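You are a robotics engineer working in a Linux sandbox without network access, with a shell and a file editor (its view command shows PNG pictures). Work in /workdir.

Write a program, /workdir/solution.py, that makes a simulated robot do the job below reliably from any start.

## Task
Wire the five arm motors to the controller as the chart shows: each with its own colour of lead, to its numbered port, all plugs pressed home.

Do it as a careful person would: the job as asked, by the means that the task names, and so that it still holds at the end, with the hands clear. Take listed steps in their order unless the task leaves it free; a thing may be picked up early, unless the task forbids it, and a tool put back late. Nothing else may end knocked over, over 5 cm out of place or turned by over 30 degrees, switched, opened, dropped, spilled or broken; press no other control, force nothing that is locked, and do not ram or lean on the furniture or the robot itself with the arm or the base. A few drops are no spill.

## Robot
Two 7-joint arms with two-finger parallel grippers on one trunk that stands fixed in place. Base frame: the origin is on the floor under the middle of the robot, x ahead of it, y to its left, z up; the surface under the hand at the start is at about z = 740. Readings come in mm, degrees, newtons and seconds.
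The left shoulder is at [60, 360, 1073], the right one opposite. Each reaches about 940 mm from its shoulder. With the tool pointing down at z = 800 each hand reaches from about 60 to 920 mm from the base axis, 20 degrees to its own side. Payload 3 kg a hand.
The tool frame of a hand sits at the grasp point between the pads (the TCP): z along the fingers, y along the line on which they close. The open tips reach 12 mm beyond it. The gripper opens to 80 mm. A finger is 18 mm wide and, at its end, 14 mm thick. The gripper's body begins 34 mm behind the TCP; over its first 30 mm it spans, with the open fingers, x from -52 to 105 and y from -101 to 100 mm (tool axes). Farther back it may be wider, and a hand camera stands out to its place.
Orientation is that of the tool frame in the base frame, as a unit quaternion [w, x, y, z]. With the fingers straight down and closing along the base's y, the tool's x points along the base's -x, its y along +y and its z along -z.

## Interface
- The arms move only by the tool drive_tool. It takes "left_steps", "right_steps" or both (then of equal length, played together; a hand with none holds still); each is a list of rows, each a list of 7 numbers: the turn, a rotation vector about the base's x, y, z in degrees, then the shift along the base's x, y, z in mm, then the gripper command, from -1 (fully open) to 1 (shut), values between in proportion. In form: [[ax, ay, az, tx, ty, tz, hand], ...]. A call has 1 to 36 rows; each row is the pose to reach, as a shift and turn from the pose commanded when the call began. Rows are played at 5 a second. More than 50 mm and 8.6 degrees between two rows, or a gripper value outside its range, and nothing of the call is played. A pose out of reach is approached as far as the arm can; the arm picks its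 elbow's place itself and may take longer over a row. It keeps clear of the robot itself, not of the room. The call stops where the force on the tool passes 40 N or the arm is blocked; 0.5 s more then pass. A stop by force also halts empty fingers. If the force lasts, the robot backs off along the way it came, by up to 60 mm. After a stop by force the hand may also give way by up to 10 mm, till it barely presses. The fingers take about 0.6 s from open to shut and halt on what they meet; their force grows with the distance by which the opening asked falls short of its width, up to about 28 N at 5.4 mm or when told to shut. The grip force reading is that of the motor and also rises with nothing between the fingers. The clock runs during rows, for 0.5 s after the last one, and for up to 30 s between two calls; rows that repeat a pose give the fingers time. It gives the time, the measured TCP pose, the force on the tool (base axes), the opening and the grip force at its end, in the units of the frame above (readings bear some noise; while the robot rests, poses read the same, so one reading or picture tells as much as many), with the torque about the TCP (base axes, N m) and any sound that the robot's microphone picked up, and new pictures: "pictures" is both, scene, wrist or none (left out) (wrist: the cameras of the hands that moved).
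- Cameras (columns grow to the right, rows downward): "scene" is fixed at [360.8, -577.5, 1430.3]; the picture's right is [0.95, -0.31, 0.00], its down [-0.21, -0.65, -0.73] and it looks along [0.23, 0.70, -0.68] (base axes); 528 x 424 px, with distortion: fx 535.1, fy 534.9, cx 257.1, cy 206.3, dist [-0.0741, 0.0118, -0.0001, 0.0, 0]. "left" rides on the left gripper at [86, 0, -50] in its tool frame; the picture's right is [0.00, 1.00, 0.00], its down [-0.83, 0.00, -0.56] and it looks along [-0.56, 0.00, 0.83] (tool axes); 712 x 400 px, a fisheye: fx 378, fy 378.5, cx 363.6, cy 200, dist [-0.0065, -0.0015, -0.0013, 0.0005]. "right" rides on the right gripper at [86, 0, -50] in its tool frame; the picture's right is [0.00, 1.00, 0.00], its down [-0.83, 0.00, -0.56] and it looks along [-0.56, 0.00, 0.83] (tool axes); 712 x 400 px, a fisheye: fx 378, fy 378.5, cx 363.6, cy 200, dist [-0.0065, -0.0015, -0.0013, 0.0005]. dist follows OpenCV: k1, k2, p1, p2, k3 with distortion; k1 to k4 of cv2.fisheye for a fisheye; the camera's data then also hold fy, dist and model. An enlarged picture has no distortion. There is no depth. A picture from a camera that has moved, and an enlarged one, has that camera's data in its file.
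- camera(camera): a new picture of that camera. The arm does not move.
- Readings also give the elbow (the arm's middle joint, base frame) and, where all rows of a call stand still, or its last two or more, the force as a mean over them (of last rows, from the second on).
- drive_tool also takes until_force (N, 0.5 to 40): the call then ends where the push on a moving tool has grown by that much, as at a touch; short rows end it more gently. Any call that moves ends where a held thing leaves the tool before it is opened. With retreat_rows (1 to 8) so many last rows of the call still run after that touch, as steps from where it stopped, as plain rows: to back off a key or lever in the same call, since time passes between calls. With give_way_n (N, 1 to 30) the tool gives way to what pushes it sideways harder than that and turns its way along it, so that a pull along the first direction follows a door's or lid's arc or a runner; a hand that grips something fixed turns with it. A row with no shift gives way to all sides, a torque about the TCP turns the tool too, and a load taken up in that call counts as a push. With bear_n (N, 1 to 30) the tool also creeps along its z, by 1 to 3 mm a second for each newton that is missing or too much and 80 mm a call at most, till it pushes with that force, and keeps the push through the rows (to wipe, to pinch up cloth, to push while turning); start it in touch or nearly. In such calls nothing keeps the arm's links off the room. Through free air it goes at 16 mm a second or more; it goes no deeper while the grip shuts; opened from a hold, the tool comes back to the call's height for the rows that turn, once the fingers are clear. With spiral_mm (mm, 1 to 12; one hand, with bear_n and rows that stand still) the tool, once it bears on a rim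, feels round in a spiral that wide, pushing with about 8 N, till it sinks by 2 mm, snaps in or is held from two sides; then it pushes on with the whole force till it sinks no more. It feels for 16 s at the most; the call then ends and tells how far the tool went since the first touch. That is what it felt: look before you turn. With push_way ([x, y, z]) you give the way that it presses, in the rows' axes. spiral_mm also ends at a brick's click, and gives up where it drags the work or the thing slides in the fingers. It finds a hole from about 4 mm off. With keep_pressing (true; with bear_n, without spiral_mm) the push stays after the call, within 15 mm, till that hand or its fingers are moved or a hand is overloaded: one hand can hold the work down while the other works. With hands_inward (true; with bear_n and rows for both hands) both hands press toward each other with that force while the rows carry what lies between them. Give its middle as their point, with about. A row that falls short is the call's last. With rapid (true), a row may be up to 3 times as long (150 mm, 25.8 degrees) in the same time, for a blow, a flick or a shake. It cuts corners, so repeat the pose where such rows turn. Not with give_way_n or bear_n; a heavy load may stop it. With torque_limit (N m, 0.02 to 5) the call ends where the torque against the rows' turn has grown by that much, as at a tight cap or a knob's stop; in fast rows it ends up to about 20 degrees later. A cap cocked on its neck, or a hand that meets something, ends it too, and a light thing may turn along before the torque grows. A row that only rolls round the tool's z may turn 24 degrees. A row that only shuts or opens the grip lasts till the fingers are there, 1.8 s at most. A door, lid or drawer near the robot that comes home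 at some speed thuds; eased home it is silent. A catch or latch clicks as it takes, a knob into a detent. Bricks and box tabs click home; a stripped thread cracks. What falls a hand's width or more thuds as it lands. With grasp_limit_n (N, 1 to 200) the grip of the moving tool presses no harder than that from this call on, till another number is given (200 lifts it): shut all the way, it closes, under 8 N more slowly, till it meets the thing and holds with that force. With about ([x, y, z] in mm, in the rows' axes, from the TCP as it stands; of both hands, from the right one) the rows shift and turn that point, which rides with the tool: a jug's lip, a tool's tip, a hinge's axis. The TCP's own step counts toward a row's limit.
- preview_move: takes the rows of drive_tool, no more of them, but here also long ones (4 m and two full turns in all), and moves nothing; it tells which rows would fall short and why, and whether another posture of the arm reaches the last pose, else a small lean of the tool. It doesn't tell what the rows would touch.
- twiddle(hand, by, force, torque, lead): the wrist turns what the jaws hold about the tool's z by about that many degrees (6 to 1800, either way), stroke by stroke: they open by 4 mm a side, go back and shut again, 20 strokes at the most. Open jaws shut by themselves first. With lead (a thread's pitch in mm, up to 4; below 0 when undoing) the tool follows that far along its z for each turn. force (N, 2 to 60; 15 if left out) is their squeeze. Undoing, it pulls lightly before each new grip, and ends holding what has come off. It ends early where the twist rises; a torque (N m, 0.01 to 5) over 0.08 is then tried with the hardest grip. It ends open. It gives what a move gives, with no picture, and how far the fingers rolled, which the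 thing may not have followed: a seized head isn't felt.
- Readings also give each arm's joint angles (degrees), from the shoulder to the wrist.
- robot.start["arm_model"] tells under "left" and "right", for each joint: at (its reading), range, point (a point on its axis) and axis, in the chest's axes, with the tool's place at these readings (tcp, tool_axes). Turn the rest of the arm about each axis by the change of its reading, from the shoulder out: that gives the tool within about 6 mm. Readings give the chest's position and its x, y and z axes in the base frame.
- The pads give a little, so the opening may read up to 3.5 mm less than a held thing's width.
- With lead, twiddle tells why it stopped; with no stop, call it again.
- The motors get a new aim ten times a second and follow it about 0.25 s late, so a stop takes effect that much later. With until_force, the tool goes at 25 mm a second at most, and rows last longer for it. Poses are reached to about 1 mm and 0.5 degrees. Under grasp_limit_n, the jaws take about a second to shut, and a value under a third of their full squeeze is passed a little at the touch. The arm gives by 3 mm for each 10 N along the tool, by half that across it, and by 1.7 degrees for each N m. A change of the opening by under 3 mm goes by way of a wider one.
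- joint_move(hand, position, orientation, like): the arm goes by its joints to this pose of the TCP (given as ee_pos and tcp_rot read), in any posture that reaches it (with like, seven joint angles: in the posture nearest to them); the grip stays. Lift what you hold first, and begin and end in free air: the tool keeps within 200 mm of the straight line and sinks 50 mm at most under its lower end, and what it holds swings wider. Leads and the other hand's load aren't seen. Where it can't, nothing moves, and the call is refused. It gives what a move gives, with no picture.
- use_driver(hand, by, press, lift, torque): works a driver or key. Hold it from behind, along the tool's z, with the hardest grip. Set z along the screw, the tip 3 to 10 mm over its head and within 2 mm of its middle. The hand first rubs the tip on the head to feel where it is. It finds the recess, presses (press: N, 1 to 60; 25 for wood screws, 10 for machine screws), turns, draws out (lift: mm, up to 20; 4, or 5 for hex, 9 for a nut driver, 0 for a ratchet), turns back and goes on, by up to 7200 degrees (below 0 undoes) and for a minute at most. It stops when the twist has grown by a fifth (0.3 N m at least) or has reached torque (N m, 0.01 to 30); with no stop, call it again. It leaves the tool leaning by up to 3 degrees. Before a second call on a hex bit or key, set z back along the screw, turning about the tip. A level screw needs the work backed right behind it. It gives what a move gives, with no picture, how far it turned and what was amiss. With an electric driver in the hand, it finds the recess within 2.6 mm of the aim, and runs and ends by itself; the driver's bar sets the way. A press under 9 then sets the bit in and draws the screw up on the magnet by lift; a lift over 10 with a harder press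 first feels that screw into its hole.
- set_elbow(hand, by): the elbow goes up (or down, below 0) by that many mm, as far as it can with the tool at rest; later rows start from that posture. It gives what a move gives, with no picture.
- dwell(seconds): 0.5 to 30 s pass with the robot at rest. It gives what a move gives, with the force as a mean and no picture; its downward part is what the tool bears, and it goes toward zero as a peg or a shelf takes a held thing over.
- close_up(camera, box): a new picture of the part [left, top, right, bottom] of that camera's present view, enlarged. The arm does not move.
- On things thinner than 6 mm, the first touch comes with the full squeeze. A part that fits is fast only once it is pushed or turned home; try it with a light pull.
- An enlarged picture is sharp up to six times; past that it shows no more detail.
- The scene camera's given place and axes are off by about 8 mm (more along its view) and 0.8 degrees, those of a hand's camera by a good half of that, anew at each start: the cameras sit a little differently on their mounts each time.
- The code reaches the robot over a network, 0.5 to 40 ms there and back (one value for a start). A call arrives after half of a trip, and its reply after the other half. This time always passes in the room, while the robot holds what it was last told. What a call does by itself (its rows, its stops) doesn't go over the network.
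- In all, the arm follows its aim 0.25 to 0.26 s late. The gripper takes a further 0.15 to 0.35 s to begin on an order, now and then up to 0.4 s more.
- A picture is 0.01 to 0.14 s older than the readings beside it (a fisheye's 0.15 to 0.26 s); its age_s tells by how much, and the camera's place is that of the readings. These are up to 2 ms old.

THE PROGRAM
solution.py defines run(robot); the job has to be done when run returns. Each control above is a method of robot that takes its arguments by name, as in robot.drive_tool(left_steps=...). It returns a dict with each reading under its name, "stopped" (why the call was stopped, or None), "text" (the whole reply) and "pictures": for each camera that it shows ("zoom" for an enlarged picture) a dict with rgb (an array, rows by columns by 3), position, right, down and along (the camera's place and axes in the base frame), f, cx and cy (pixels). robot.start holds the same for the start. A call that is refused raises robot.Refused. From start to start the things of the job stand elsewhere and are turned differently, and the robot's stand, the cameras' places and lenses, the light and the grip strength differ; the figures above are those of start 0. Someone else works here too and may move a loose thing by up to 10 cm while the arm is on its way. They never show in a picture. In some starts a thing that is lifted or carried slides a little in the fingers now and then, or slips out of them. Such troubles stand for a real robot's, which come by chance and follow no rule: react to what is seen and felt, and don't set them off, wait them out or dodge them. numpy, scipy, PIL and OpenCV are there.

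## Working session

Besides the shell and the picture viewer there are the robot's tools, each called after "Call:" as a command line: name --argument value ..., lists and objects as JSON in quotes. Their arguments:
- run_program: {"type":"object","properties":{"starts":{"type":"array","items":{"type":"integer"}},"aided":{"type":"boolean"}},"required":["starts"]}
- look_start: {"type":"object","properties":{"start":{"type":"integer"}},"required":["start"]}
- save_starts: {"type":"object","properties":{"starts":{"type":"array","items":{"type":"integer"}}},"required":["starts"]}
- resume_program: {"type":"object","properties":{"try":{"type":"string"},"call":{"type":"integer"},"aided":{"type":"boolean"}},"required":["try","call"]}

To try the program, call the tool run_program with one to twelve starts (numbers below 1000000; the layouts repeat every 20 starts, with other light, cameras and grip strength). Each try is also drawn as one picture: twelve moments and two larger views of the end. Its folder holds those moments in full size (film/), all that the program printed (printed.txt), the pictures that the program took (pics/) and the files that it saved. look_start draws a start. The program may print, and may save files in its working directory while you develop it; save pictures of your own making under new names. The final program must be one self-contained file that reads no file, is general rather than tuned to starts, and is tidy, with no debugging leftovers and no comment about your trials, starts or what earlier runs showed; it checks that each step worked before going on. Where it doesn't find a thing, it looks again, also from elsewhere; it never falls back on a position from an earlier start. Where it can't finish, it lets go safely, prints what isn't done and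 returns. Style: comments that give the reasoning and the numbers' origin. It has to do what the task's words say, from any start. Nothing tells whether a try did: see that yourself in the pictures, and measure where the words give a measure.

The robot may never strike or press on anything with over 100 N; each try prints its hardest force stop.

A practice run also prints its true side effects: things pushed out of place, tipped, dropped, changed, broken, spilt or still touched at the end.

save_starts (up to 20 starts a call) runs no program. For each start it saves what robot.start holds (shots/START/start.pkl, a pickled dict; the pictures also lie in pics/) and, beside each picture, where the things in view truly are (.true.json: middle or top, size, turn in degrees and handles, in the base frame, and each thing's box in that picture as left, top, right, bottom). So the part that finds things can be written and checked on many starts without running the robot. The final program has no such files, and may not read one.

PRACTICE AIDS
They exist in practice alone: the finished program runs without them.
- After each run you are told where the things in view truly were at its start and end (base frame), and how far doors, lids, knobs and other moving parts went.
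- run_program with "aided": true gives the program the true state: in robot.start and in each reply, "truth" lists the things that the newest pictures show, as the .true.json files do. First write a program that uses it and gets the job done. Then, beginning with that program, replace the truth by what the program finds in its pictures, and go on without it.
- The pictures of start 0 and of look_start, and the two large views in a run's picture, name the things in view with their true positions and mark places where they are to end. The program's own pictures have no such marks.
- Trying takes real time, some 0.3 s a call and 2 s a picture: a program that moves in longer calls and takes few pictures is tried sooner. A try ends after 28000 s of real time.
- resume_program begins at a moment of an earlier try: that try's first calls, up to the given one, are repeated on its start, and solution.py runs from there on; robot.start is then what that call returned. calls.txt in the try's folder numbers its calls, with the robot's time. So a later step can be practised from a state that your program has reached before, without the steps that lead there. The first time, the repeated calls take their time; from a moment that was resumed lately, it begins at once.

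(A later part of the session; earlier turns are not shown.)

```bash
cd /workdir; python3 -c "
import json,pickle
odd={}
for i in range(20):
    s=pickle.load(open(f'shots/{i}/start.pkl','rb'))
    T={}
    for c in ['scene','left','right']:
        for t in json.load(open(f'shots/{i}/pics/000_{c}.true.json'))['things']:
            T[(t['name'],tuple(t['centre']))]=t
            if 'plug' not in t['name'] and 'lead' not in t['name']: odd[t['name']]=t
    print(i,s['left_ee_pos'],s['right_ee_pos'],s['pictures']['left']['f'],s['pictures']['right']['f'])
    print('   ',' '.join('%s(%d,%d,%d|%s)'%(k[0].replace(' plug','')[:6],*k[1],t.get('yaw')) for k,t in sorted(T.items()) if 'lead' not in k[0]))
print(odd)
"
```

```text
0 [575.8, 342.0, 1052.9] [545.9, -158.9, 1101.1] 378.0 378.0
    blue(465,-104,746|35.0) blue(501,-79,746|35.0) green(510,278,746|21.0) green(551,293,746|20.0) red(641,288,746|-14.0) red(684,277,746|-15.0) white(777,230,746|14.0) white(820,241,746|14.0) wiring(859,-21,873|-90.0) yellow(644,-192,746|26.0) yellow(684,-173,746|26.0)
1 [496.5, 309.6, 1062.5] [487.1, -200.9, 996.5] 378.0 378.0
    blue(478,-196,746|19.0) blue(519,-182,746|19.0) green(483,189,746|-31.0) green(521,167,746|-31.0) red(640,211,746|24.0) red(680,229,746|24.0) white(729,219,746|-9.0) white(772,212,746|-9.0) wiring(860,-145,873|-96.0) yellow(658,-202,746|-28.0) yellow(697,-222,746|-28.0)
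2 [469.3, 246.3, 1012.0] [643.8, -158.0, 1017.3] 378.0 378.0
    blue(433,-136,746|34.0) blue(470,-111,746|34.0) green(488,242,746|5.0) green(532,246,746|5.0) red(632,251,746|-21.0) red(673,235,746|-21.0) white(819,188,746|24.0) white(860,206,746|24.0) wiring(888,-86,873|-78.0) yellow(651,-205,746|-10.0) yellow(695,-212,746|-10.0)
3 [657.6, 232.9, 1038.4] [492.4, -249.5, 1090.3] 378.0 378.0
    blue(507,-203,746|-32.0) blue(545,-227,746|-32.0) green(540,178,746|6.0) green(583,183,746|6.0) red(676,186,746|-16.0) red(718,174,746|-16.0) white(865,133,746|3.0) white(909,135,746|2.0) yellow(756,-251,746|-20.0) yellow(797,-266,746|-20.0)
4 [600.5, 231.3, 1063.2] [547.4, -181.4, 997.6] 378.0 378.0
    blue(462,-196,746|-17.0) blue(504,-208,746|-17.0) green(522,221,746|-8.0) green(565,214,746|-8.0) red(632,189,746|-4.0) red(676,186,746|-4.0) white(765,165,746|9.0) white(809,172,746|9.0) wiring(857,-96,873|-98.0) yellow(652,-238,746|8.0) yellow(696,-232,746|8.0)
5 [450.6, 275.4, 1039.3] [506.0, -177.2, 1093.5] 378.0 378.0
    blue(541,-187,746|10.0) blue(584,-179,746|10.0) green(455,208,746|4.0) green(499,212,746|4.0) red(630,262,746|-19.0) red(671,247,746|-19.0) rumple(610,-471,777|None) white(753,177,746|-29.0) white(792,155,746|-30.0) yellow(672,-169,746|14.0) yellow(715,-158,746|14.0)
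6 [537.4, 266.7, 1034.1] [532.5, -280.6, 1062.5] 378.0 378.0
    blue(560,-275,746|9.0) blue(604,-268,746|9.0) green(542,158,746|-8.0) green(586,161,746|-8.0) red(632,182,746|24.0) red(671,184,746|16.0) rumple(610,-571,777|None) white(710,206,746|2.0) white(754,207,746|2.0) yellow(654,-318,746|24.0) yellow(695,-300,746|24.0)
7 [578.9, 250.9, 1098.0] [489.7, -224.5, 1027.1] 378.0 378.0
    blue(462,-185,746|18.0) blue(504,-172,746|18.0) green(549,238,746|9.0) green(592,246,746|9.0) red(641,232,746|-24.0) red(681,214,746|-24.0) rumple(610,-521,777|None) white(749,150,746|-22.0) white(790,134,746|-22.0) yellow(687,-192,746|5.0) yellow(731,-189,746|5.0)
8 [477.2, 224.1, 1055.3] [579.8, -192.4, 1058.2] 378.0 378.0
    blue(518,-204,746|16.0) blue(560,-192,746|16.0) green(466,62,746|-13.0) green(509,52,746|-13.0) red(687,168,746|-10.0) red(730,159,746|-9.0) white(788,188,746|23.0) white(828,205,746|21.0) wiring(927,-127,873|-92.0) yellow(725,-278,746|1.0) yellow(769,-277,746|1.0)
9 [533.9, 373.4, 1103.3] [631.0, -150.0, 1094.0] 378.0 378.0
    blue(434,-61,746|-3.0) blue(478,-64,746|-3.0) green(427,208,746|-21.0) green(468,192,746|-21.0) red(639,230,746|-3.0) red(683,227,746|-3.0) white(762,249,746|-22.0) white(803,233,746|-22.0) wiring(914,-24,873|-90.0) yellow(700,-160,746|12.0) yellow(743,-151,746|12.0)
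10 [567.2, 180.3, 1081.8] [565.2, -192.9, 1015.8] 378.0 378.0
    blue(521,-254,746|14.0) blue(564,-243,746|14.0) green(434,8,746|37.0) green(469,34,746|37.0) red(622,126,746|-6.0) red(666,122,746|-6.0) white(761,143,746|19.0) white(803,157,746|18.0) wiring(871,-111,873|-89.0) yellow(689,-282,746|-16.0) yellow(731,-294,746|-16.0)
11 [639.7, 279.1, 995.4] [577.3, -272.2, 1014.2] 378.0 378.0
    blue(608,-238,746|14.0) blue(651,-227,746|17.0) green(522,205,746|-12.0) green(566,196,746|-12.0) red(686,224,746|-2.0) red(730,223,746|-2.0) rumple(660,-521,777|None) white(812,229,746|-4.0) white(856,226,746|-4.0) yellow(704,-236,746|-13.0) yellow(747,-246,746|-13.0)
12 [564.5, 252.3, 1097.7] [598.3, -273.0, 1095.7] 378.0 378.0
    blue(518,-157,746|6.0) blue(562,-152,746|6.0) green(553,164,746|22.0) green(594,180,746|21.0) red(684,180,746|-3.0) red(728,177,746|-3.0) rumple(660,-521,777|None) white(787,175,746|-17.0) white(829,162,746|-17.0) yellow(727,-251,746|-25.0) yellow(767,-269,746|-25.0)
13 [553.9, 324.2, 1023.3] [666.3, -170.5, 1053.4] 378.0 378.0
    blue(500,-182,746|21.0) blue(542,-166,746|21.0) green(525,245,746|28.0) green(564,266,746|28.0) red(650,296,746|1.0) red(694,297,746|1.0) white(675,243,746|-18.0) white(717,230,746|-18.0) wiring(866,-66,873|-81.0) yellow(641,-166,746|15.0) yellow(684,-155,746|15.0)
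14 [623.2, 273.5, 1074.0] [578.9, -311.3, 1044.5] 378.0 378.0
    blue(516,-226,746|-38.0) blue(551,-253,746|-38.0) green(429,75,746|-30.0) green(467,52,746|-31.0) red(630,137,746|17.0) red(672,150,746|17.0) rumple(610,-571,777|None) white(709,214,746|-30.0) white(747,192,746|-30.0) yellow(663,-298,746|-39.0) yellow(698,-326,746|-39.0)
15 [587.3, 335.8, 1058.9] [516.6, -137.2, 1051.9] 378.0 378.0
    blue(528,-190,746|6.0) blue(572,-186,746|6.0) green(515,271,746|-23.0) green(556,253,746|-23.0) red(623,290,746|-5.0) red(666,286,746|-5.0) rumple(610,-471,777|None) white(752,239,746|14.0) white(794,250,746|14.0) yellow(699,-186,746|31.0) yellow(737,-163,746|31.0)
16 [572.6, 293.5, 1041.9] [583.7, -138.5, 1083.8] 378.0 378.0
    blue(508,-120,746|-34.0) blue(545,-144,746|-34.0) green(523,275,746|3.0) green(567,277,746|3.0) red(622,265,746|17.0) red(664,278,746|17.0) white(773,212,746|5.0) white(817,215,746|5.0) wiring(881,-57,873|-103.0) yellow(657,-155,746|6.0) yellow(700,-151,746|6.0)
17 [444.6, 267.9, 1086.3] [544.9, -187.1, 1065.2] 378.0 378.0
    blue(484,-44,746|-11.0) blue(527,-53,746|-11.0) green(496,129,746|6.0) green(539,133,746|6.0) red(678,280,746|17.0) red(720,292,746|16.0) rumple(660,-471,777|None) white(792,206,746|22.0) white(833,222,746|22.0) yellow(767,-181,746|1.0) yellow(811,-181,746|1.0)
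18 [487.1, 268.6, 1017.1] [512.1, -186.3, 1102.5] 378.0 378.0
    blue(642,-162,746|-11.0) blue(685,-171,746|-11.0) green(478,230,746|-17.0) green(520,217,746|-17.0) red(682,272,746|8.0) red(725,278,746|8.0) white(768,262,746|-17.0) white(810,249,746|-17.0) yellow(771,-180,746|-29.0) yellow(809,-201,746|-29.0)
19 [568.6, 301.8, 1028.2] [598.7, -194.3, 1090.9] 378.0 378.0
    blue(538,-176,746|32.0) blue(576,-155,746|31.0) green(476,127,746|19.0) green(517,142,746|19.0) red(634,254,746|7.0) red(678,259,746|6.0) rumple(610,-471,777|None) white(715,268,746|-8.0) white(758,262,746|-8.0) yellow(692,-152,746|-31.0) yellow(728,-176,746|-33.0)
{'wiring chart': {'name': 'wiring chart', 'centre': [881.0, -57.0, 873.0], 'size': [420.0, 193.0, 265.0], 'yaw': -103.0, 'tilt': 0, 'foot_top_z': [740.0, 1005.0], 'box': [214, 187, 582, 456]}, 'rumpled club t-shirt': {'name': 'rumpled club t-shirt', 'centre': [610.0, -471.0, 777.0], 'corners': [[499.0, -439.0, 743.0], [572.0, -545.0, 783.0], [704.0, -508.0, 816.0], [597.0, -344.0, 746.0]], 'top_z': 850.0, 'box': [43, -26, 239, 187]}}
```

```bash
mkdir -p /workdir/dev; cd /workdir; cat > dev/base.py <<'EOF'
import numpy as np, cv2, pickle, time
from scipy.spatial.transform import Rotation as Rot
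np.set_printoptions(precision=2, suppress=True, linewidth=200)
DOWN = np.diag([-1.0, 1.0, -1.0])
def rz(d): return Rot.from_euler('z', d, degrees=True).as_matrix()
def ry(d): return Rot.from_euler('y', d, degrees=True).as_matrix()
def rx(d): return Rot.from_euler('x', d, degrees=True).as_matrix()
def qmat(q): return Rot.from_quat([q[1], q[2], q[3], q[0]]).as_matrix()
def matq(R):
    q = Rot.from_matrix(R).as_quat(); return [float(q[3]), float(q[0]), float(q[1]), float(q[2])]
class Bot:
    def __init__(s, robot):
        s.r = robot; s.last = robot.start; s.grip = {h: 1 - robot.start[h + '_gripper_width'] / 40 for h in ('left', 'right')}
        for h in s.grip:
            s.grip[h] = 1.0 if robot.start[h + '_grasp_force'] > 8 else float(np.clip(s.grip[h], -1, 1))
        s.saved = {}
    def pose(s, h): return np.array(s.last[h + '_ee_pos'], float), qmat(s.last[h + '_tcp_rot'])
    def move(s, h, p=None, R=None, grip=None, step=30, turn=6, hold=0, **kw):
        p0, R0 = s.pose(h)
        p = p0 if p is None else np.array(p, float); R = R0 if R is None else R
        if grip is not None: s.grip[h] = grip
        rv = Rot.from_matrix(R @ R0.T).as_rotvec(degrees=True); d = p - p0
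        n = max(1, int(np.ceil(max(np.linalg.norm(d) / step, np.linalg.norm(rv) / turn))))
        if n + hold > 36:
            f = 30 / n
            s.move(h, p0 + d * f, Rot.from_rotvec(rv * f, degrees=True).as_matrix() @ R0, None, step * 1.01, turn * 1.01, **kw)
            if s.last['stopped']: return s.last
            return s.move(h, p, R, None, step, turn, hold, **kw)
        rows = [[*map(float, rv * min(k, n) / n), *map(float, d * min(k, n) / n), s.grip[h]] for k in range(1, n + 1 + hold)]
        s.last = s.r.drive_tool(**{h + '_steps': rows}, **kw)
        if s.last['stopped']: print('STOP', s.last['stopped'])
        return s.last
    def save(s, name, rep):
        pickle.dump(rep, open(name + '.pkl', 'wb'))
        for c, p in rep['pictures'].items():
            cv2.imwrite(f'{name}_{c}.png', p['rgb'][..., ::-1])
        return rep
    def show(s, h, tag=''):
        l = s.last
        print(tag, 't', l['time_s'], l[h + '_ee_pos'], 'F', l[h + '_ft_force'], 'M', l[h + '_moment'], 'w', l[h + '_gripper_width'], l[h + '_grasp_force'], 'q', l[h + '_joint angles'])
def opening(mm): return 1 - mm / 40
EOF
cat > dev/e1.py <<'EOF'
def run(robot):
    b = Bot(robot)
    t0=time.time()
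    print(robot.start.get('truth'))
    # left camera straight down over the red plugs
    R = ry(34) @ DOWN
    cam = np.array([86, 0, -50.])
    b.move('left', np.array([660, 290, 900]) - R @ cam, R); b.show('left'); print(b.last['text'])
    b.save('a', robot.camera(camera='left'))
    r = b.save('az', robot.close_up(camera='left', box=[260, 100, 460, 300])); print(r['text'], {k: v for k, v in r['pictures']['zoom'].items() if k != 'rgb'}, r['pictures']['zoom']['rgb'].shape)
    b.move('left', [560, 400, 1000], DOWN)
    b.move('right', np.array([640, 0, 960]) - R @ cam, R); b.show('right')
    b.save('b', robot.camera(camera='right'))
    b.save('bz', robot.close_up(camera='right', box=[260, 40, 460, 200]))
    b.save('bz2', robot.close_up(camera='right', box=[260, 220, 460, 380]))
    b.move('right', [500, 0, 950], DOWN)
    # side view of the right hand from the left camera
    R2 = rz(-90) @ ry(-56) @ DOWN
    b.move('left', np.array([480, 380, 1000]) - R2 @ cam, R2); b.show('left')
    b.save('c', robot.camera(camera='left'))
    b.save('cz', robot.close_up(camera='left', box=[220, 100, 500, 380]))
    print(time.time()-t0)
EOF
cat dev/base.py dev/e1.py > solution.py
```

```text
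(no output)
```

Call:
run_program --starts '[0]' --aided true

```text
start 0: the program ran to its end; ended at 16 s after 12 calls; force stops 0; side effects: none; picture: runs/002_start0/film.png
truly, at the start (base frame, mm): red motor lead middle [683.0, 361.0, 743.0]; red plug middle [641.0, 288.0, 746.0], turned -14.0 degrees; red plug middle [684.0, 277.0, 746.0], turned -15.0 degrees; yellow motor lead middle [700.0, -257.0, 743.0]; yellow plug middle [644.0, -192.0, 746.0], turned 26.0 degrees; yellow plug middle [684.0, -173.0, 746.0], turned 26.0 degrees; green motor lead middle [502.0, 362.0, 743.0]; green plug middle [510.0, 278.0, 746.0], turned 21.0 degrees; green plug middle [551.0, 293.0, 746.0], turned 20.0 degrees; blue motor lead middle [529.0, -159.0, 743.0]; blue plug middle [465.0, -104.0, 746.0], turned 35.0 degrees; blue plug middle [501.0, -79.0, 746.0], turned 35.0 degrees; white motor lead middle [779.0, 315.0, 743.0]; white plug middle [777.0, 230.0, 746.0], turned 14.0 degrees; white plug middle [820.0, 241.0, 746.0], turned 14.0 degrees; wiring chart middle [859.0, -21.0, 873.0], turned -90.0 degrees
truly, at the end (base frame, mm): red motor lead middle [683.0, 361.0, 743.0]; red plug middle [641.0, 288.0, 746.0], turned -14.0 degrees; red plug middle [684.0, 277.0, 746.0], turned -15.0 degrees; yellow motor lead middle [700.0, -257.0, 743.0]; yellow plug middle [644.0, -192.0, 746.0], turned 26.0 degrees; yellow plug middle [684.0, -173.0, 746.0], turned 26.0 degrees; green motor lead middle [502.0, 362.0, 743.0]; green plug middle [510.0, 278.0, 746.0], turned 21.0 degrees; green plug middle [551.0, 293.0, 746.0], turned 20.0 degrees; blue motor lead middle [529.0, -159.0, 743.0]; blue plug middle [465.0, -104.0, 746.0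], turned 35.0 degrees; blue plug middle [501.0, -79.0, 746.0], turned 35.0 degrees; white motor lead middle [779.0, 315.0, 743.0]; white plug middle [777.0, 230.0, 746.0], turned 14.0 degrees; white plug middle [820.0, 241.0, 746.0], turned 14.0 degrees; wiring chart middle [859.0, -21.0, 873.0], turned -90.0 degrees
 {'name': 'blue motor lead', 'centre': [529.0, -159.0, 743.0], 'corners': [[477.0, -122.0, 746.0], [543.0, -205.0, 742.0], [566.0, -186.0, 742.0], [513.0, -97.0, 746.0]], 'top_z': 746.0}, {'name': 'blue plug', 'centre': [465.0, -104.0, 746.0], 'size': [17.0, 12.0, 32.0], 'yaw': 35.0, 'tilt': 90, 'foot_top_z': [740.0, 752.0]}, {'name': 'blue plug', 'centre': [501.0, -79.0, 746.0], 'size': [17.0, 12.0, 32.0], 'yaw': 35.0, 'tilt': 90, 'foot_top_z': [740.0, 752.0]}, {'name': 'white motor lead', 'centre': [779.0, 315.0, 743.0], 'corners': [[752.0, 351.0, 742.0], [772.0, 251.0, 746.0], [814.0, 262.0, 746.0], [786.0, 360.0, 742.0]], 'top_z': 746.0}, {'name': 'white plug', 'centre': [777.0, 230.0, 746.0], 'size': [17.0, 12.0, 32.0], 'yaw': 14.0, 'tilt': 90, 'foot_top_z': [740.0, 752.0]}, {'name': 'white plug', 'centre': [820.0, 241.0, 746.0], 'size': [17.0, 12.0, 32.0], 'yaw': 14.0, 'tilt': 90, 'foot_top_z': [740.0, 752.0]}, {'name': 'wiring chart', 'centre': [859.0, -21.0, 873.0], 'size': [420.0, 193.0, 265.0], 'yaw': -90.0, 'tilt': 0, 'foot_top_z': [740.0, 1005.0]}]
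 t 2.8 [700.3, 289.8, 810.3] F [-0.2, 0.3, 0.2] M [-0.01, -0.02, -0.03] w 80.3 0.0 q [3.4, 60.2, 3.1, 61.0, 0.5, 92.7, 5.7]
time_s: 2.8
left_ee_pos: [700.3, 289.8, 810.3]
left_tcp_rot: [-0.292, -0.001, 0.956, 0.001]
left_ft_force: [-0.2, 0.3, 0.2]
left_moment: [-0.01, -0.02, -0.03]
left_gripper_width: 80.3
left_grasp_force: 0.0
left_joint angles: [3.4, 60.2, 3.1, 61.0, 0.5, 92.7, 5.7]
left_elbow: [372.9, 338.0, 1160.2]
right_ee_pos: [545.6, -158.8, 1101.3]
right_tcp_rot: [0.0, -0.001, 1.0, 0.0]
right_ft_force: [-0.3, -0.3, 0.2]
right_moment: [0.08, -0.04, 0.04]
right_gripper_width: 80.0
right_grasp_force: 0.0
right_joint angles: [17.2, -5.0, 5.2, 119.9, 0.5, 65.1, 22.1]
right_elbow: [110.3, -337.3, 1393.5]
left joints allow a turn about the tool's z of: [230.0, -120.0]
chest position: [-0.3, -0.2, 1073.0]
chest axes: [[1.0, 0.0, 0.0003], [0.0, 1.0, 0.0001], [-0.0003, -0.0001, 1.0]]
3.39 times; it has an f, cx and cy of its own {'position': array([657. , 289. , 899.9]), 'right': array([-0.,  1.,  0.]), 'down': array([1., 0., 0.]), 'along': array([ 0.,  0., -1.]), 'f': 1281.1, 'cx': 369.6, 'cy': 355.9, 'age_s': 0.22} (712, 712, 3)
 t 8.6 [670.8, -13.6, 890.5] F [-0.6, -0.5, 0.6] M [0.03, 0.01, 0.05] w 80.0 0.0 q [22.7, 72.1, 9.4, 28.0, 5.0, 107.8, 28.4]
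 t 15.6 [478.4, 290.8, 1044.7] F [-0.3, 0.4, 0.0] M [0.0, 0.01, -0.02] w 80.3 0.0 q [12.1, -13.1, -22.4, 143.7, 53.6, 71.7, -128.1]
32.395029067993164
```

```bash
cd /workdir; ls runs/002_start0 runs/002_start0/*/; cat runs/002_start0/calls.txt | cut -c1-200; cat > dev/mont.py <<'EOF'
import sys
from PIL import Image
# usage: mont.py out ncol maxw files...
out,nc,mw=sys.argv[1],int(sys.argv[2]),int(sys.argv[3]); ims=[Image.open(f).convert('RGB') for f in sys.argv[4:]]
ims=[i.resize((mw,int(i.height*mw/i.width)),Image.LANCZOS) for i in ims]
rows=[ims[i:i+nc] for i in range(0,len(ims),nc)]
M=Image.new('RGB',(mw*nc,sum(max(i.height for i in r) for r in rows))); y=0
for r in rows:
    for k,i in enumerate(r): M.paste(i,(k*mw,y))
    y+=max(i.height for i in r)
M.save(out)
EOF
cd runs/002_start0; D=$(dirname $(find . -name a_left.png)); python3 ../../dev/mont.py /workdir/m.png 3 712 $D/a_left.png $D/b_right.png $D/c_left.png $D/az_zoom.png $D/bz_zoom.png $D/cz_zoom.png
```

```text
runs/002_start0:
a.pkl
a_left.png
az.pkl
az_zoom.png
b.pkl
b_right.png
bz.pkl
bz2.pkl
bz2_zoom.png
bz_zoom.png
c.pkl
c_left.png
calls.txt
cz.pkl
cz_zoom.png
film
film.png
pics
printed.txt
solution.py

runs/002_start0/film/:
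00_0s.png
01_0s.png
02_6s.png
03_6s.png
04_6s.png
05_6s.png
06_11s.png
07_11s.png
08_11s.png
09_11s.png
10_16s.png
11_16s.png

runs/002_start0/pics/:
000_left.json
000_left.png
000_right.json
000_right.png
000_scene.json
000_scene.png
002_left.json
002_left.png
003_zoom.json
003_zoom.png
007_right.json
007_right.png
008_zoom.json
008_zoom.png
009_zoom.json
009_zoom.png
013_left.json
013_left.png
014_zoom.json
014_zoom.png
1 2.8 s drive_tool
2 2.8 s camera
3 2.9 s close_up
4 5.6 s drive_tool
5 8.6 s drive_tool
6 8.6 s camera
7 8.7 s close_up
8 8.8 s close_up
9 11.5 s drive_tool
10 15.6 s drive_tool
11 15.7 s camera
12 15.7 s close_up
```

View /workdir/m.png

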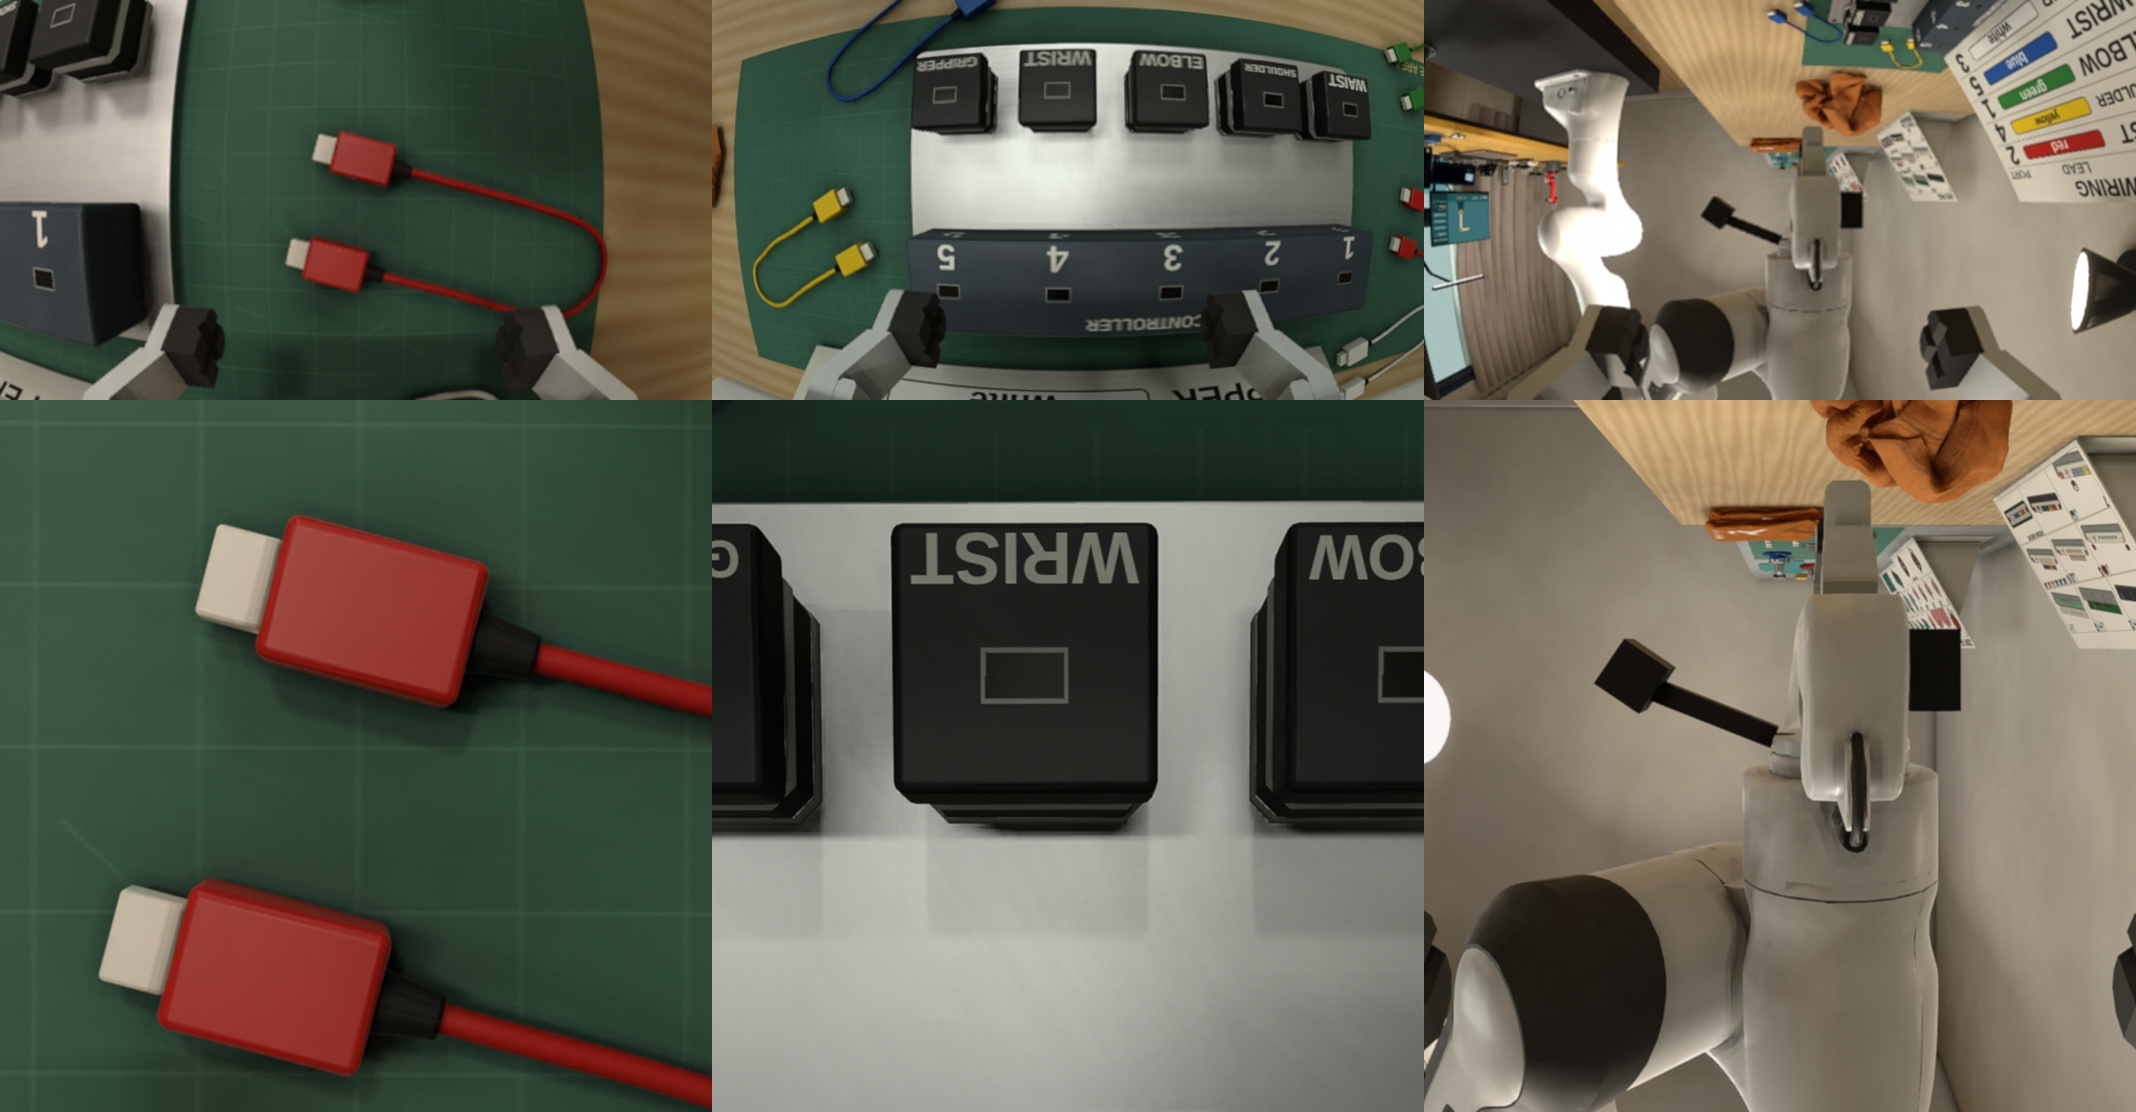

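```bash
cd /workdir; cat >> dev/base.py <<'EOF'
def project(c, P):
    P = np.asarray(P, float); M = np.array([c['right'], c['down'], c['along']], float)
    X = (P - c['position']) @ M.T; fy = c.get('fy', c['f'])
    if c.get('model') == 'fisheye':
        r = np.hypot(X[..., 0], X[..., 1]) + 1e-9; t = np.arctan2(r, X[..., 2]); k = c['dist']
        s = t * (1 + k[0] * t**2 + k[1] * t**4 + k[2] * t**6 + k[3] * t**8) / r
    else:
        s = 1 / X[..., 2]
        if c.get('model') == 'radial':
            r2 = (X[..., 0]**2 + X[..., 1]**2) * s * s; s = s * (1 + c['dist'][0] * r2 + c['dist'][1] * r2 * r2)
    return np.stack([c['cx'] + c['f'] * X[..., 0] * s, c['cy'] + fy * X[..., 1] * s], -1)
def rays(c, uv):
    uv = np.asarray(uv, float); x = (uv[..., 0] - c['cx']) / c['f']; y = (uv[..., 1] - c['cy']) / c.get('fy', c['f'])
    if c.get('model') == 'fisheye':
        d = np.hypot(x, y) + 1e-9; t = d.copy(); k = c['dist']
        for _ in range(6): t = d / (1 + k[0] * t**2 + k[1] * t**4 + k[2] * t**6 + k[3] * t**8)
        X = np.stack([x / d * np.sin(t), y / d * np.sin(t), np.cos(t)], -1)
    else: X = np.stack([x, y, np.ones_like(x)], -1)
    X = X @ np.array([c['right'], c['down'], c['along']], float)
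    return X / np.linalg.norm(X, axis=-1, keepdims=True)
def on_plane(c, uv, z):
    d = rays(c, uv); return c['position'] + d * ((z - c['position'][2]) / d[..., 2])[..., None]
def triang(obs):
    A = np.zeros((3, 3)); B = np.zeros(3)
    for c, uv in obs:
        d = rays(c, uv); M = np.eye(3) - np.outer(d, d); A += M; B += M @ c['position']
    return np.linalg.solve(A, B)
EOF
cat > dev/t.py <<'EOF'
exec(open('dev/base.py').read())
L=lambda n,c: pickle.load(open(f'runs/002_start0/{n}.pkl','rb'))['pictures'][c]
b=L('b','right'); s=pickle.load(open('shots/0/start.pkl','rb'))['pictures']['right']
mb=[(232,95),(344,90),(461,92),(561,100),(638,110)]; ms=[(435,101),(493,104),(543,108),(587,113),(626,118)]
pb=[(236,291),(346,295),(458,292),(557,286),(633,277)]; ps=[(426,185),(477,185),(525,186),(567,186),(605,186)]
for u,v in list(zip(mb,ms))+list(zip(pb,ps)): print(triang([(b,u),(s,v)]))
EOF
python3 dev/t.py
```

```text
[580.68 -85.27 791.35]
[580.58 -25.44 795.86]
[580.66  31.96 798.08]
[580.93  87.78 800.63]
[580.84 145.24 801.02]
[685.86 -86.48 783.38]
[685.63 -24.83 783.7 ]
[681.56  33.66 792.54]
[681.2   92.91 792.68]
[682.67 157.13 787.67]
```

```bash
cd /workdir; cat > dev/e2.py <<'EOF'
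CAM = np.array([86, 0, -50.])
def grasp_R(a, th):
    a = np.array(a, float); Z = np.array([0, 0, 1.]); t = np.radians(th)
    z = -np.cos(t) * Z + np.sin(t) * a; x = np.cos(t) * a + np.sin(t) * Z
    return np.column_stack([x, np.cross(z, x), z])
def run(robot):
    b = Bot(robot)
    # right hand: watcher looking along +y
    R2 = rz(90) @ ry(-46) @ DOWN
    b.move('right', np.array([520, -60, 960]) - R2 @ CAM, R2); b.show('right')
    yaw = np.radians(-14); a = np.array([np.sin(yaw), -np.cos(yaw), 0])
    R = grasp_R(a, 45)
    c = np.array([641, 288, 746.]) - 4 * a
    g = c - 2 * a + [0, 0, 5]
    b.move('left', g + [0, 0, 120], R, grip=opening(32)); b.show('left')
    b.move('left', g + [0, 0, 20], R); b.show('left')
    b.move('left', g, R, step=10, until_force=5); b.show('left')
    b.save('a', robot.camera(camera='left'))
    b.move('left', grip=1, hold=2); b.show('left')
    b.save('b', robot.camera(camera='left'))
    b.move('left', g + [0, 0, 120], R, step=15); b.show('left')
    b.save('c', robot.camera(camera='right'))
    b.move('left', g + [-60, 0, 300], R, step=15); b.show('left')
    r = b.save('d', robot.camera(camera='right')); print([t for t in r['truth'] if 'red' in t['name']])
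    R3 = ry(-45) @ DOWN
    b.move('left', [450, 250, 1000], R3, step=15); b.show('left')
    r = b.save('e', robot.camera(camera='right')); print([t for t in r['truth'] if 'red' in t['name']])
    b.move('left', [450, 200, 900], R3, step=15); b.show('left')
    b.move('left', [581, 153, 840], R3, step=15); b.show('left')
    r = b.save('f', robot.camera(camera='right')); print([t for t in r['truth'] if 'red' in t['name']])
    b.save('g', robot.camera(camera='left'))
EOF
cat dev/base.py dev/e2.py > solution.py
```

```text
(no output)
```

Call:
run_program --starts '[0]' --aided true

```text
start 0: the program ran to its end; ended at 27 s after 17 calls; force stops 0; side effects: red motor lead a is still touched; picture: runs/003_start0/film.png
truly, at the start (base frame, mm): red motor lead middle [683.0, 361.0, 743.0]; red plug middle [641.0, 288.0, 746.0], turned -14.0 degrees; red plug middle [684.0, 277.0, 746.0], turned -15.0 degrees; yellow motor lead middle [700.0, -257.0, 743.0]; yellow plug middle [644.0, -192.0, 746.0], turned 26.0 degrees; yellow plug middle [684.0, -173.0, 746.0], turned 26.0 degrees; green motor lead middle [502.0, 362.0, 743.0]; green plug middle [510.0, 278.0, 746.0], turned 21.0 degrees; green plug middle [551.0, 293.0, 746.0], turned 20.0 degrees; blue motor lead middle [529.0, -159.0, 743.0]; blue plug middle [465.0, -104.0, 746.0], turned 35.0 degrees; blue plug middle [501.0, -79.0, 746.0], turned 35.0 degrees; white motor lead middle [779.0, 315.0, 743.0]; white plug middle [777.0, 230.0, 746.0], turned 14.0 degrees; white plug middle [820.0, 241.0, 746.0], turned 14.0 degrees; wiring chart middle [859.0, -21.0, 873.0], turned -90.0 degrees
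truly, at the end (base frame, mm): red motor lead middle [626.0, 174.0, 820.0]; red plug middle [590.0, 152.0, 834.0], turned -89.0 degrees; red plug middle [556.0, 216.0, 751.0], turned -33.0 degrees; yellow motor lead middle [700.0, -257.0, 743.0]; yellow plug middle [644.0, -192.0, 746.0], turned 26.0 degrees; yellow plug middle [684.0, -173.0, 746.0], turned 26.0 degrees; green plug middle [510.0, 278.0, 746.0], turned 21.0 degrees; green plug middle [551.0, 293.0, 746.0], turned 20.0 degrees; blue motor lead middle [529.0, -159.0, 743.0]; blue plug middle [465.0, -104.0, 746.0], turned 35.0 degrees; blue plug middle [501.0, -79.0, 746.0], turned 35.0 degrees; white motor lead middle [779.0, 315.0, 743.0]; white plug middle [777.0, 230.0, 746.0], turned 14.0 degrees; white plug middle [820.0, 241.0, 746.0], turned 14.0 degrees; wiring chart middle [859.0, -21.0, 873.0], turned -90.0 degrees
 44.0, 3.0, 103.0, 47.7, 60.7, 37.3]
STOP stopped in row 2 (left hand): the force on the tool changed by as much as was asked; the commanded pose now lies on the row's line, as far along as the tool got
 t 10.6 [642.3, 294.6, 755.0] F [-1.0, 0.1, 1.0] M [-0.02, 0.0, -0.01] w 31.9 0.1 q [-6.7, 45.8, 3.0, 102.3, 47.9, 59.9, 36.3]
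 t 12.2 [642.4, 294.5, 755.1] F [-0.2, 0.1, 0.0] M [-0.01, -0.02, -0.01] w 16.3 27.8 q [-6.7, 45.8, 3.0, 102.3, 47.9, 59.9, 36.3]
 t 14.4 [643.0, 296.1, 871.2] F [-0.1, 0.8, -0.2] M [-0.01, -0.01, 0.01] w 16.3 27.9 q [-6.8, 31.8, 2.1, 107.0, 45.1, 67.1, 43.1]
 t 17.6 [580.2, 294.8, 1050.0] F [0.0, -0.2, 0.0] M [-0.02, 0.01, -0.02] w 16.3 27.9 q [-7.6, 6.3, 0.9, 117.2, 42.1, 79.6, 52.6]
[{'name': 'red motor lead', 'centre': [580.0, 363.0, 948.0], 'corners': [[568.0, 379.0, 945.0], [584.0, 309.0, 1042.0], [584.0, 309.0, 1042.0], [587.0, 373.0, 841.0]], 'top_z': 1042.0}, {'name': 'red plug', 'centre': [578.0, 288.0, 1041.0], 'size': [17.0, 12.0, 32.0], 'yaw': -14.0, 'tilt': 90, 'foot_top_z': [1035.0, 1047.0]}, {'name': 'red plug', 'centre': [586.0, 373.0, 810.0], 'size': [17.0, 12.0, 32.0], 'yaw': 143.0, 'tilt': 1, 'foot_top_z': [794.0, 827.0]}]
 t 22.1 [452.7, 248.8, 1000.8] F [0.1, 0.3, -1.7] M [0.03, 0.02, 0.03] w 16.3 28.6 q [-8.0, -23.9, 39.8, 173.8, 31.2, -16.2, 1.3]
[{'name': 'red motor lead', 'centre': [509.0, 278.0, 956.0], 'corners': [[462.0, 249.0, 1020.0], [462.0, 249.0, 1016.0], [538.0, 280.0, 845.0], [520.0, 297.0, 944.0]], 'top_z': 1035.0}, {'name': 'red plug', 'centre': [462.0, 249.0, 994.0], 'size': [17.0, 12.0, 32.0], 'yaw': -89.0, 'tilt': 0, 'foot_top_z': [978.0, 1010.0]}, {'name': 'red plug', 'centre': [540.0, 281.0, 823.0], 'size': [17.0, 12.0, 32.0], 'yaw': 89.0, 'tilt': 6, 'foot_top_z': [806.0, 840.0]}]
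 t 24.4 [448.7, 200.3, 899.2] F [0.3, 0.1, -0.1] M [0.05, 0.0, -0.01] w 16.3 28.2 q [-69.7, -30.0, 104.7, 170.5, 3.1, -32.8, 42.9]
 t 27.2 [581.3, 152.2, 841.5] F [0.5, 0.4, 0.5] M [0.02, 0.01, 0.01] w 16.3 28.0 q [-102.5, -44.7, 128.5, 143.0, -4.8, -29.7, 51.4]
[{'name': 'red motor lead', 'centre': [625.0, 175.0, 819.0], 'corners': [[590.0, 152.0, 861.0], [664.0, 174.0, 812.0], [665.0, 178.0, 827.0], [573.0, 205.0, 759.0]], 'top_z': 876.0}, {'name': 'red plug', 'centre': [590.0, 152.0, 834.0], 'size': [17.0, 12.0, 32.0], 'yaw': -89.0, 'tilt': 0, 'foot_top_z': [818.0, 850.0]}, {'name': 'red plug', 'centre': [556.0, 216.0, 751.0], 'size': [17.0, 12.0, 32.0], 'yaw': -33.0, 'tilt': 69, 'foot_top_z': [737.0, 765.0]}]
```

```bash
cd /workdir/runs/003_start0; python3 ../../dev/mont.py /workdir/m.png 3 712 b_left.png c_right.png d_right.png e_right.png f_right.png g_left.png; head -c 1500 printed.txt
```

```text
 t 4.1 [520.2, 37.0, 986.3] F [-0.5, 0.2, 0.6] M [-0.01, -0.02, -0.01] w 80.0 0.3 q [26.8, 10.3, 9.2, 125.4, 71.1, 36.6, -111.7]
 t 7.6 [642.4, 292.9, 871.3] F [0.4, -0.4, 0.3] M [0.01, 0.0, 0.01] w 31.9 0.0 q [-6.4, 31.7, 1.9, 107.3, 45.7, 66.8, 42.9]
 t 8.9 [643.7, 291.8, 770.8] F [0.1, 0.3, -0.1] M [0.02, 0.01, 0.01] w 31.9 0.1 q [-6.5, 44.0, 3.0, 103.0, 47.7, 60.7, 37.3]
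STOP stopped in row 2 (left hand): the force on the tool changed by as much as was asked; the commanded pose now lies on the row's line, as far along as the tool got
 t 10.6 [642.3, 294.6, 755.0] F [-1.0, 0.1, 1.0] M [-0.02, 0.0, -0.01] w 31.9 0.1 q [-6.7, 45.8, 3.0, 102.3, 47.9, 59.9, 36.3]
 t 12.2 [642.4, 294.5, 755.1] F [-0.2, 0.1, 0.0] M [-0.01, -0.02, -0.01] w 16.3 27.8 q [-6.7, 45.8, 3.0, 102.3, 47.9, 59.9, 36.3]
 t 14.4 [643.0, 296.1, 871.2] F [-0.1, 0.8, -0.2] M [-0.01, -0.01, 0.01] w 16.3 27.9 q [-6.8, 31.8, 2.1, 107.0, 45.1, 67.1, 43.1]
 t 17.6 [580.2, 294.8, 1050.0] F [0.0, -0.2, 0.0] M [-0.02, 0.01, -0.02] w 16.3 27.9 q [-7.6, 6.3, 0.9, 117.2, 42.1, 79.6, 52.6]
[{'name': 'red motor lead', 'centre': [580.0, 363.0, 948.0], 'corners': [[568.0, 379.0, 945.0], [584.0, 309.0, 1042.0], [584.0, 309.0, 1042.0], [587.0, 373.0, 841.0]], 'top_z': 1042.0}, {'name': 'red plug', 'centre': [578.0, 288.0, 1041.0], 'size': [17.0, 12.0, 32.0], 'yaw': -14.0, 'tilt': 90, 'foot_top_z': [1035.0, 1047.0]}, {'name': 'red plug', 'centre': [586.0, 373.0, 810.0], 'size': [17.0, 12.0, 32.0], 'yaw': 143.0, 'tilt': 1, 'foot
```

View /workdir/m.png

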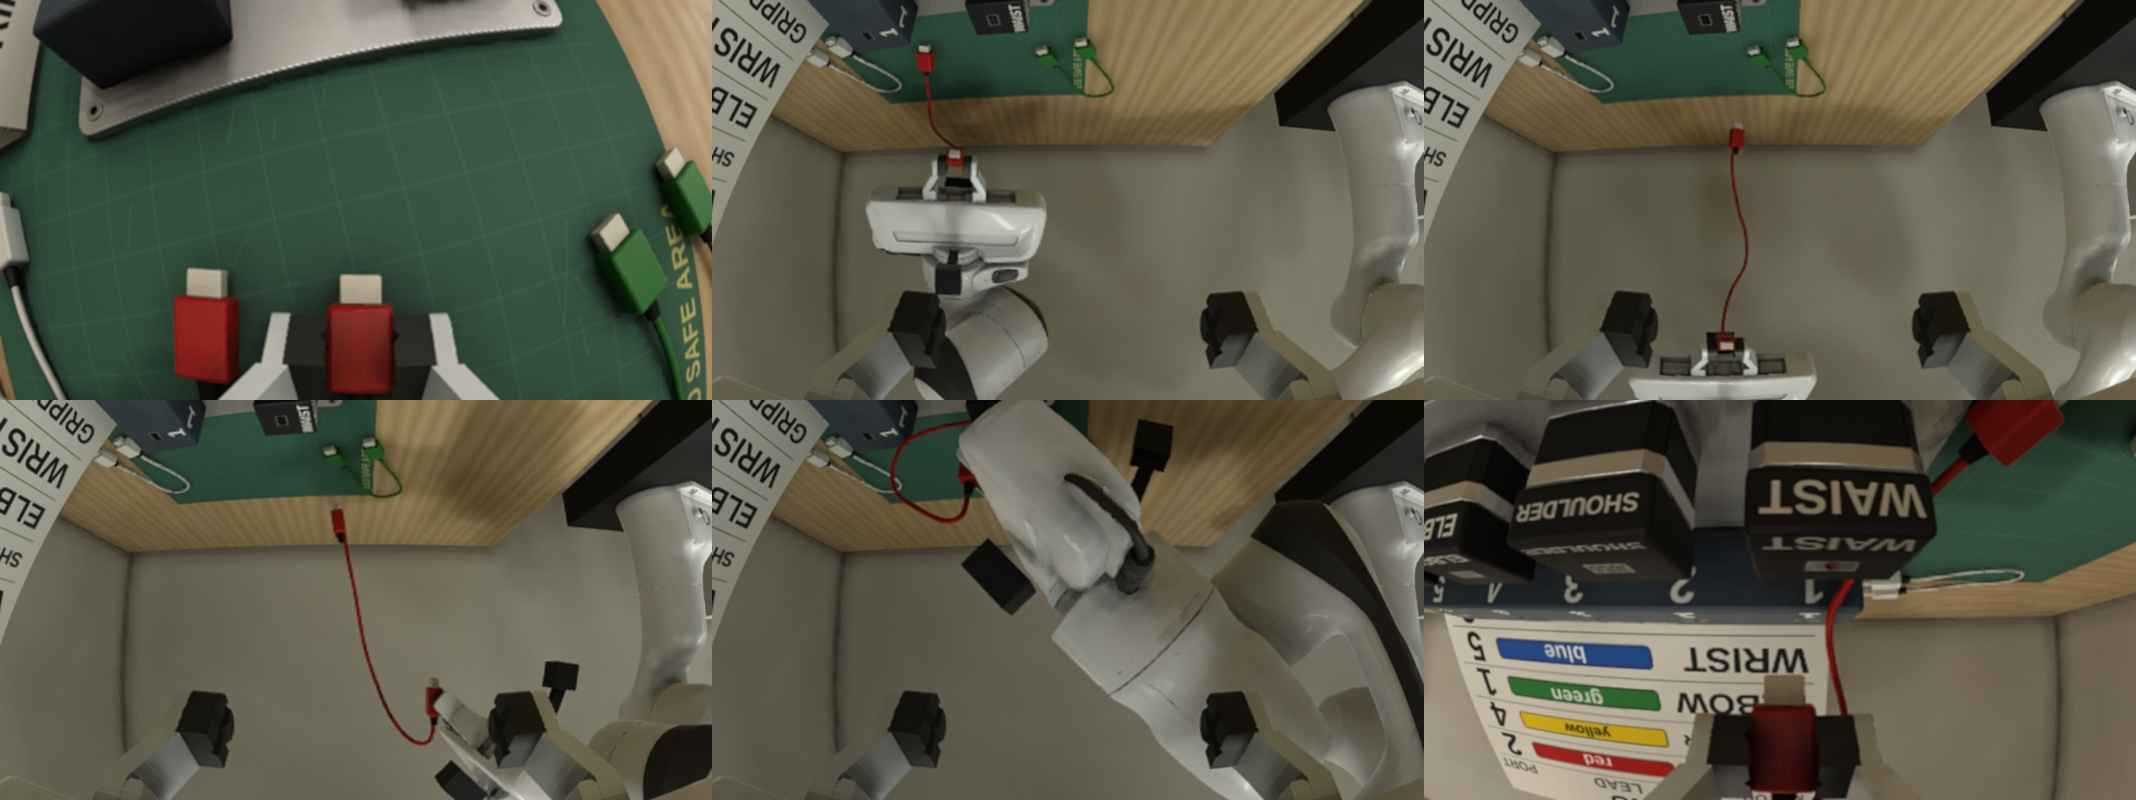

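```bash
cd /workdir; cat > dev/e3.py <<'EOF'
CAM = np.array([86, 0, -50.])
def box_at(c, P, half):
    u, v = project(c, P); return [int(u - half), int(v - half), int(u + half), int(v + half)]
def run(robot):
    b = Bot(robot); out = []
    for h, sg in (('left', 1), ('right', -1)):
        k = 0
        for yaw, tilt, tgt, dist in [(0, 0, (632, 33 + sg * 60, 790), 230), (0, 20, (610, 33 + sg * 90, 790), 170), (-sg * 70, 10, (632, 33 + sg * 60, 790), 190), (sg * 60, 10, (632, 33 + sg * 30, 790), 190)]:
            R = rz(yaw) @ ry(tilt) @ DOWN
            along = R @ np.array([-0.56, 0, 0.83])
            b.move(h, np.array(tgt) - dist * along - R @ CAM, R, hold=2); b.show(h)
            r = b.save(f'{h}{k}', robot.camera(camera=h)); c = r['pictures'][h]; c['tcp'] = b.pose(h); c['hand'] = h; out.append(c)
            for dy in (-90, 0, 90):
                bx = box_at(c, np.array([632, tgt[1] + dy * 0.7, 790]), 130)
                bx = [max(0, bx[0]), max(0, bx[1]), min(712, bx[2]), min(400, bx[3])]
                z = robot.close_up(camera=h, box=bx)['pictures']['zoom']; z['tcp'] = b.pose(h); z['hand'] = h; out.append(z)
            k += 1
        b.move(h, [520, sg * 330, 1050], DOWN)
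    pickle.dump(out, open('views.pkl', 'wb'))
EOF
cat dev/base.py dev/e3.py > solution.py
```

```text
(no output)
```

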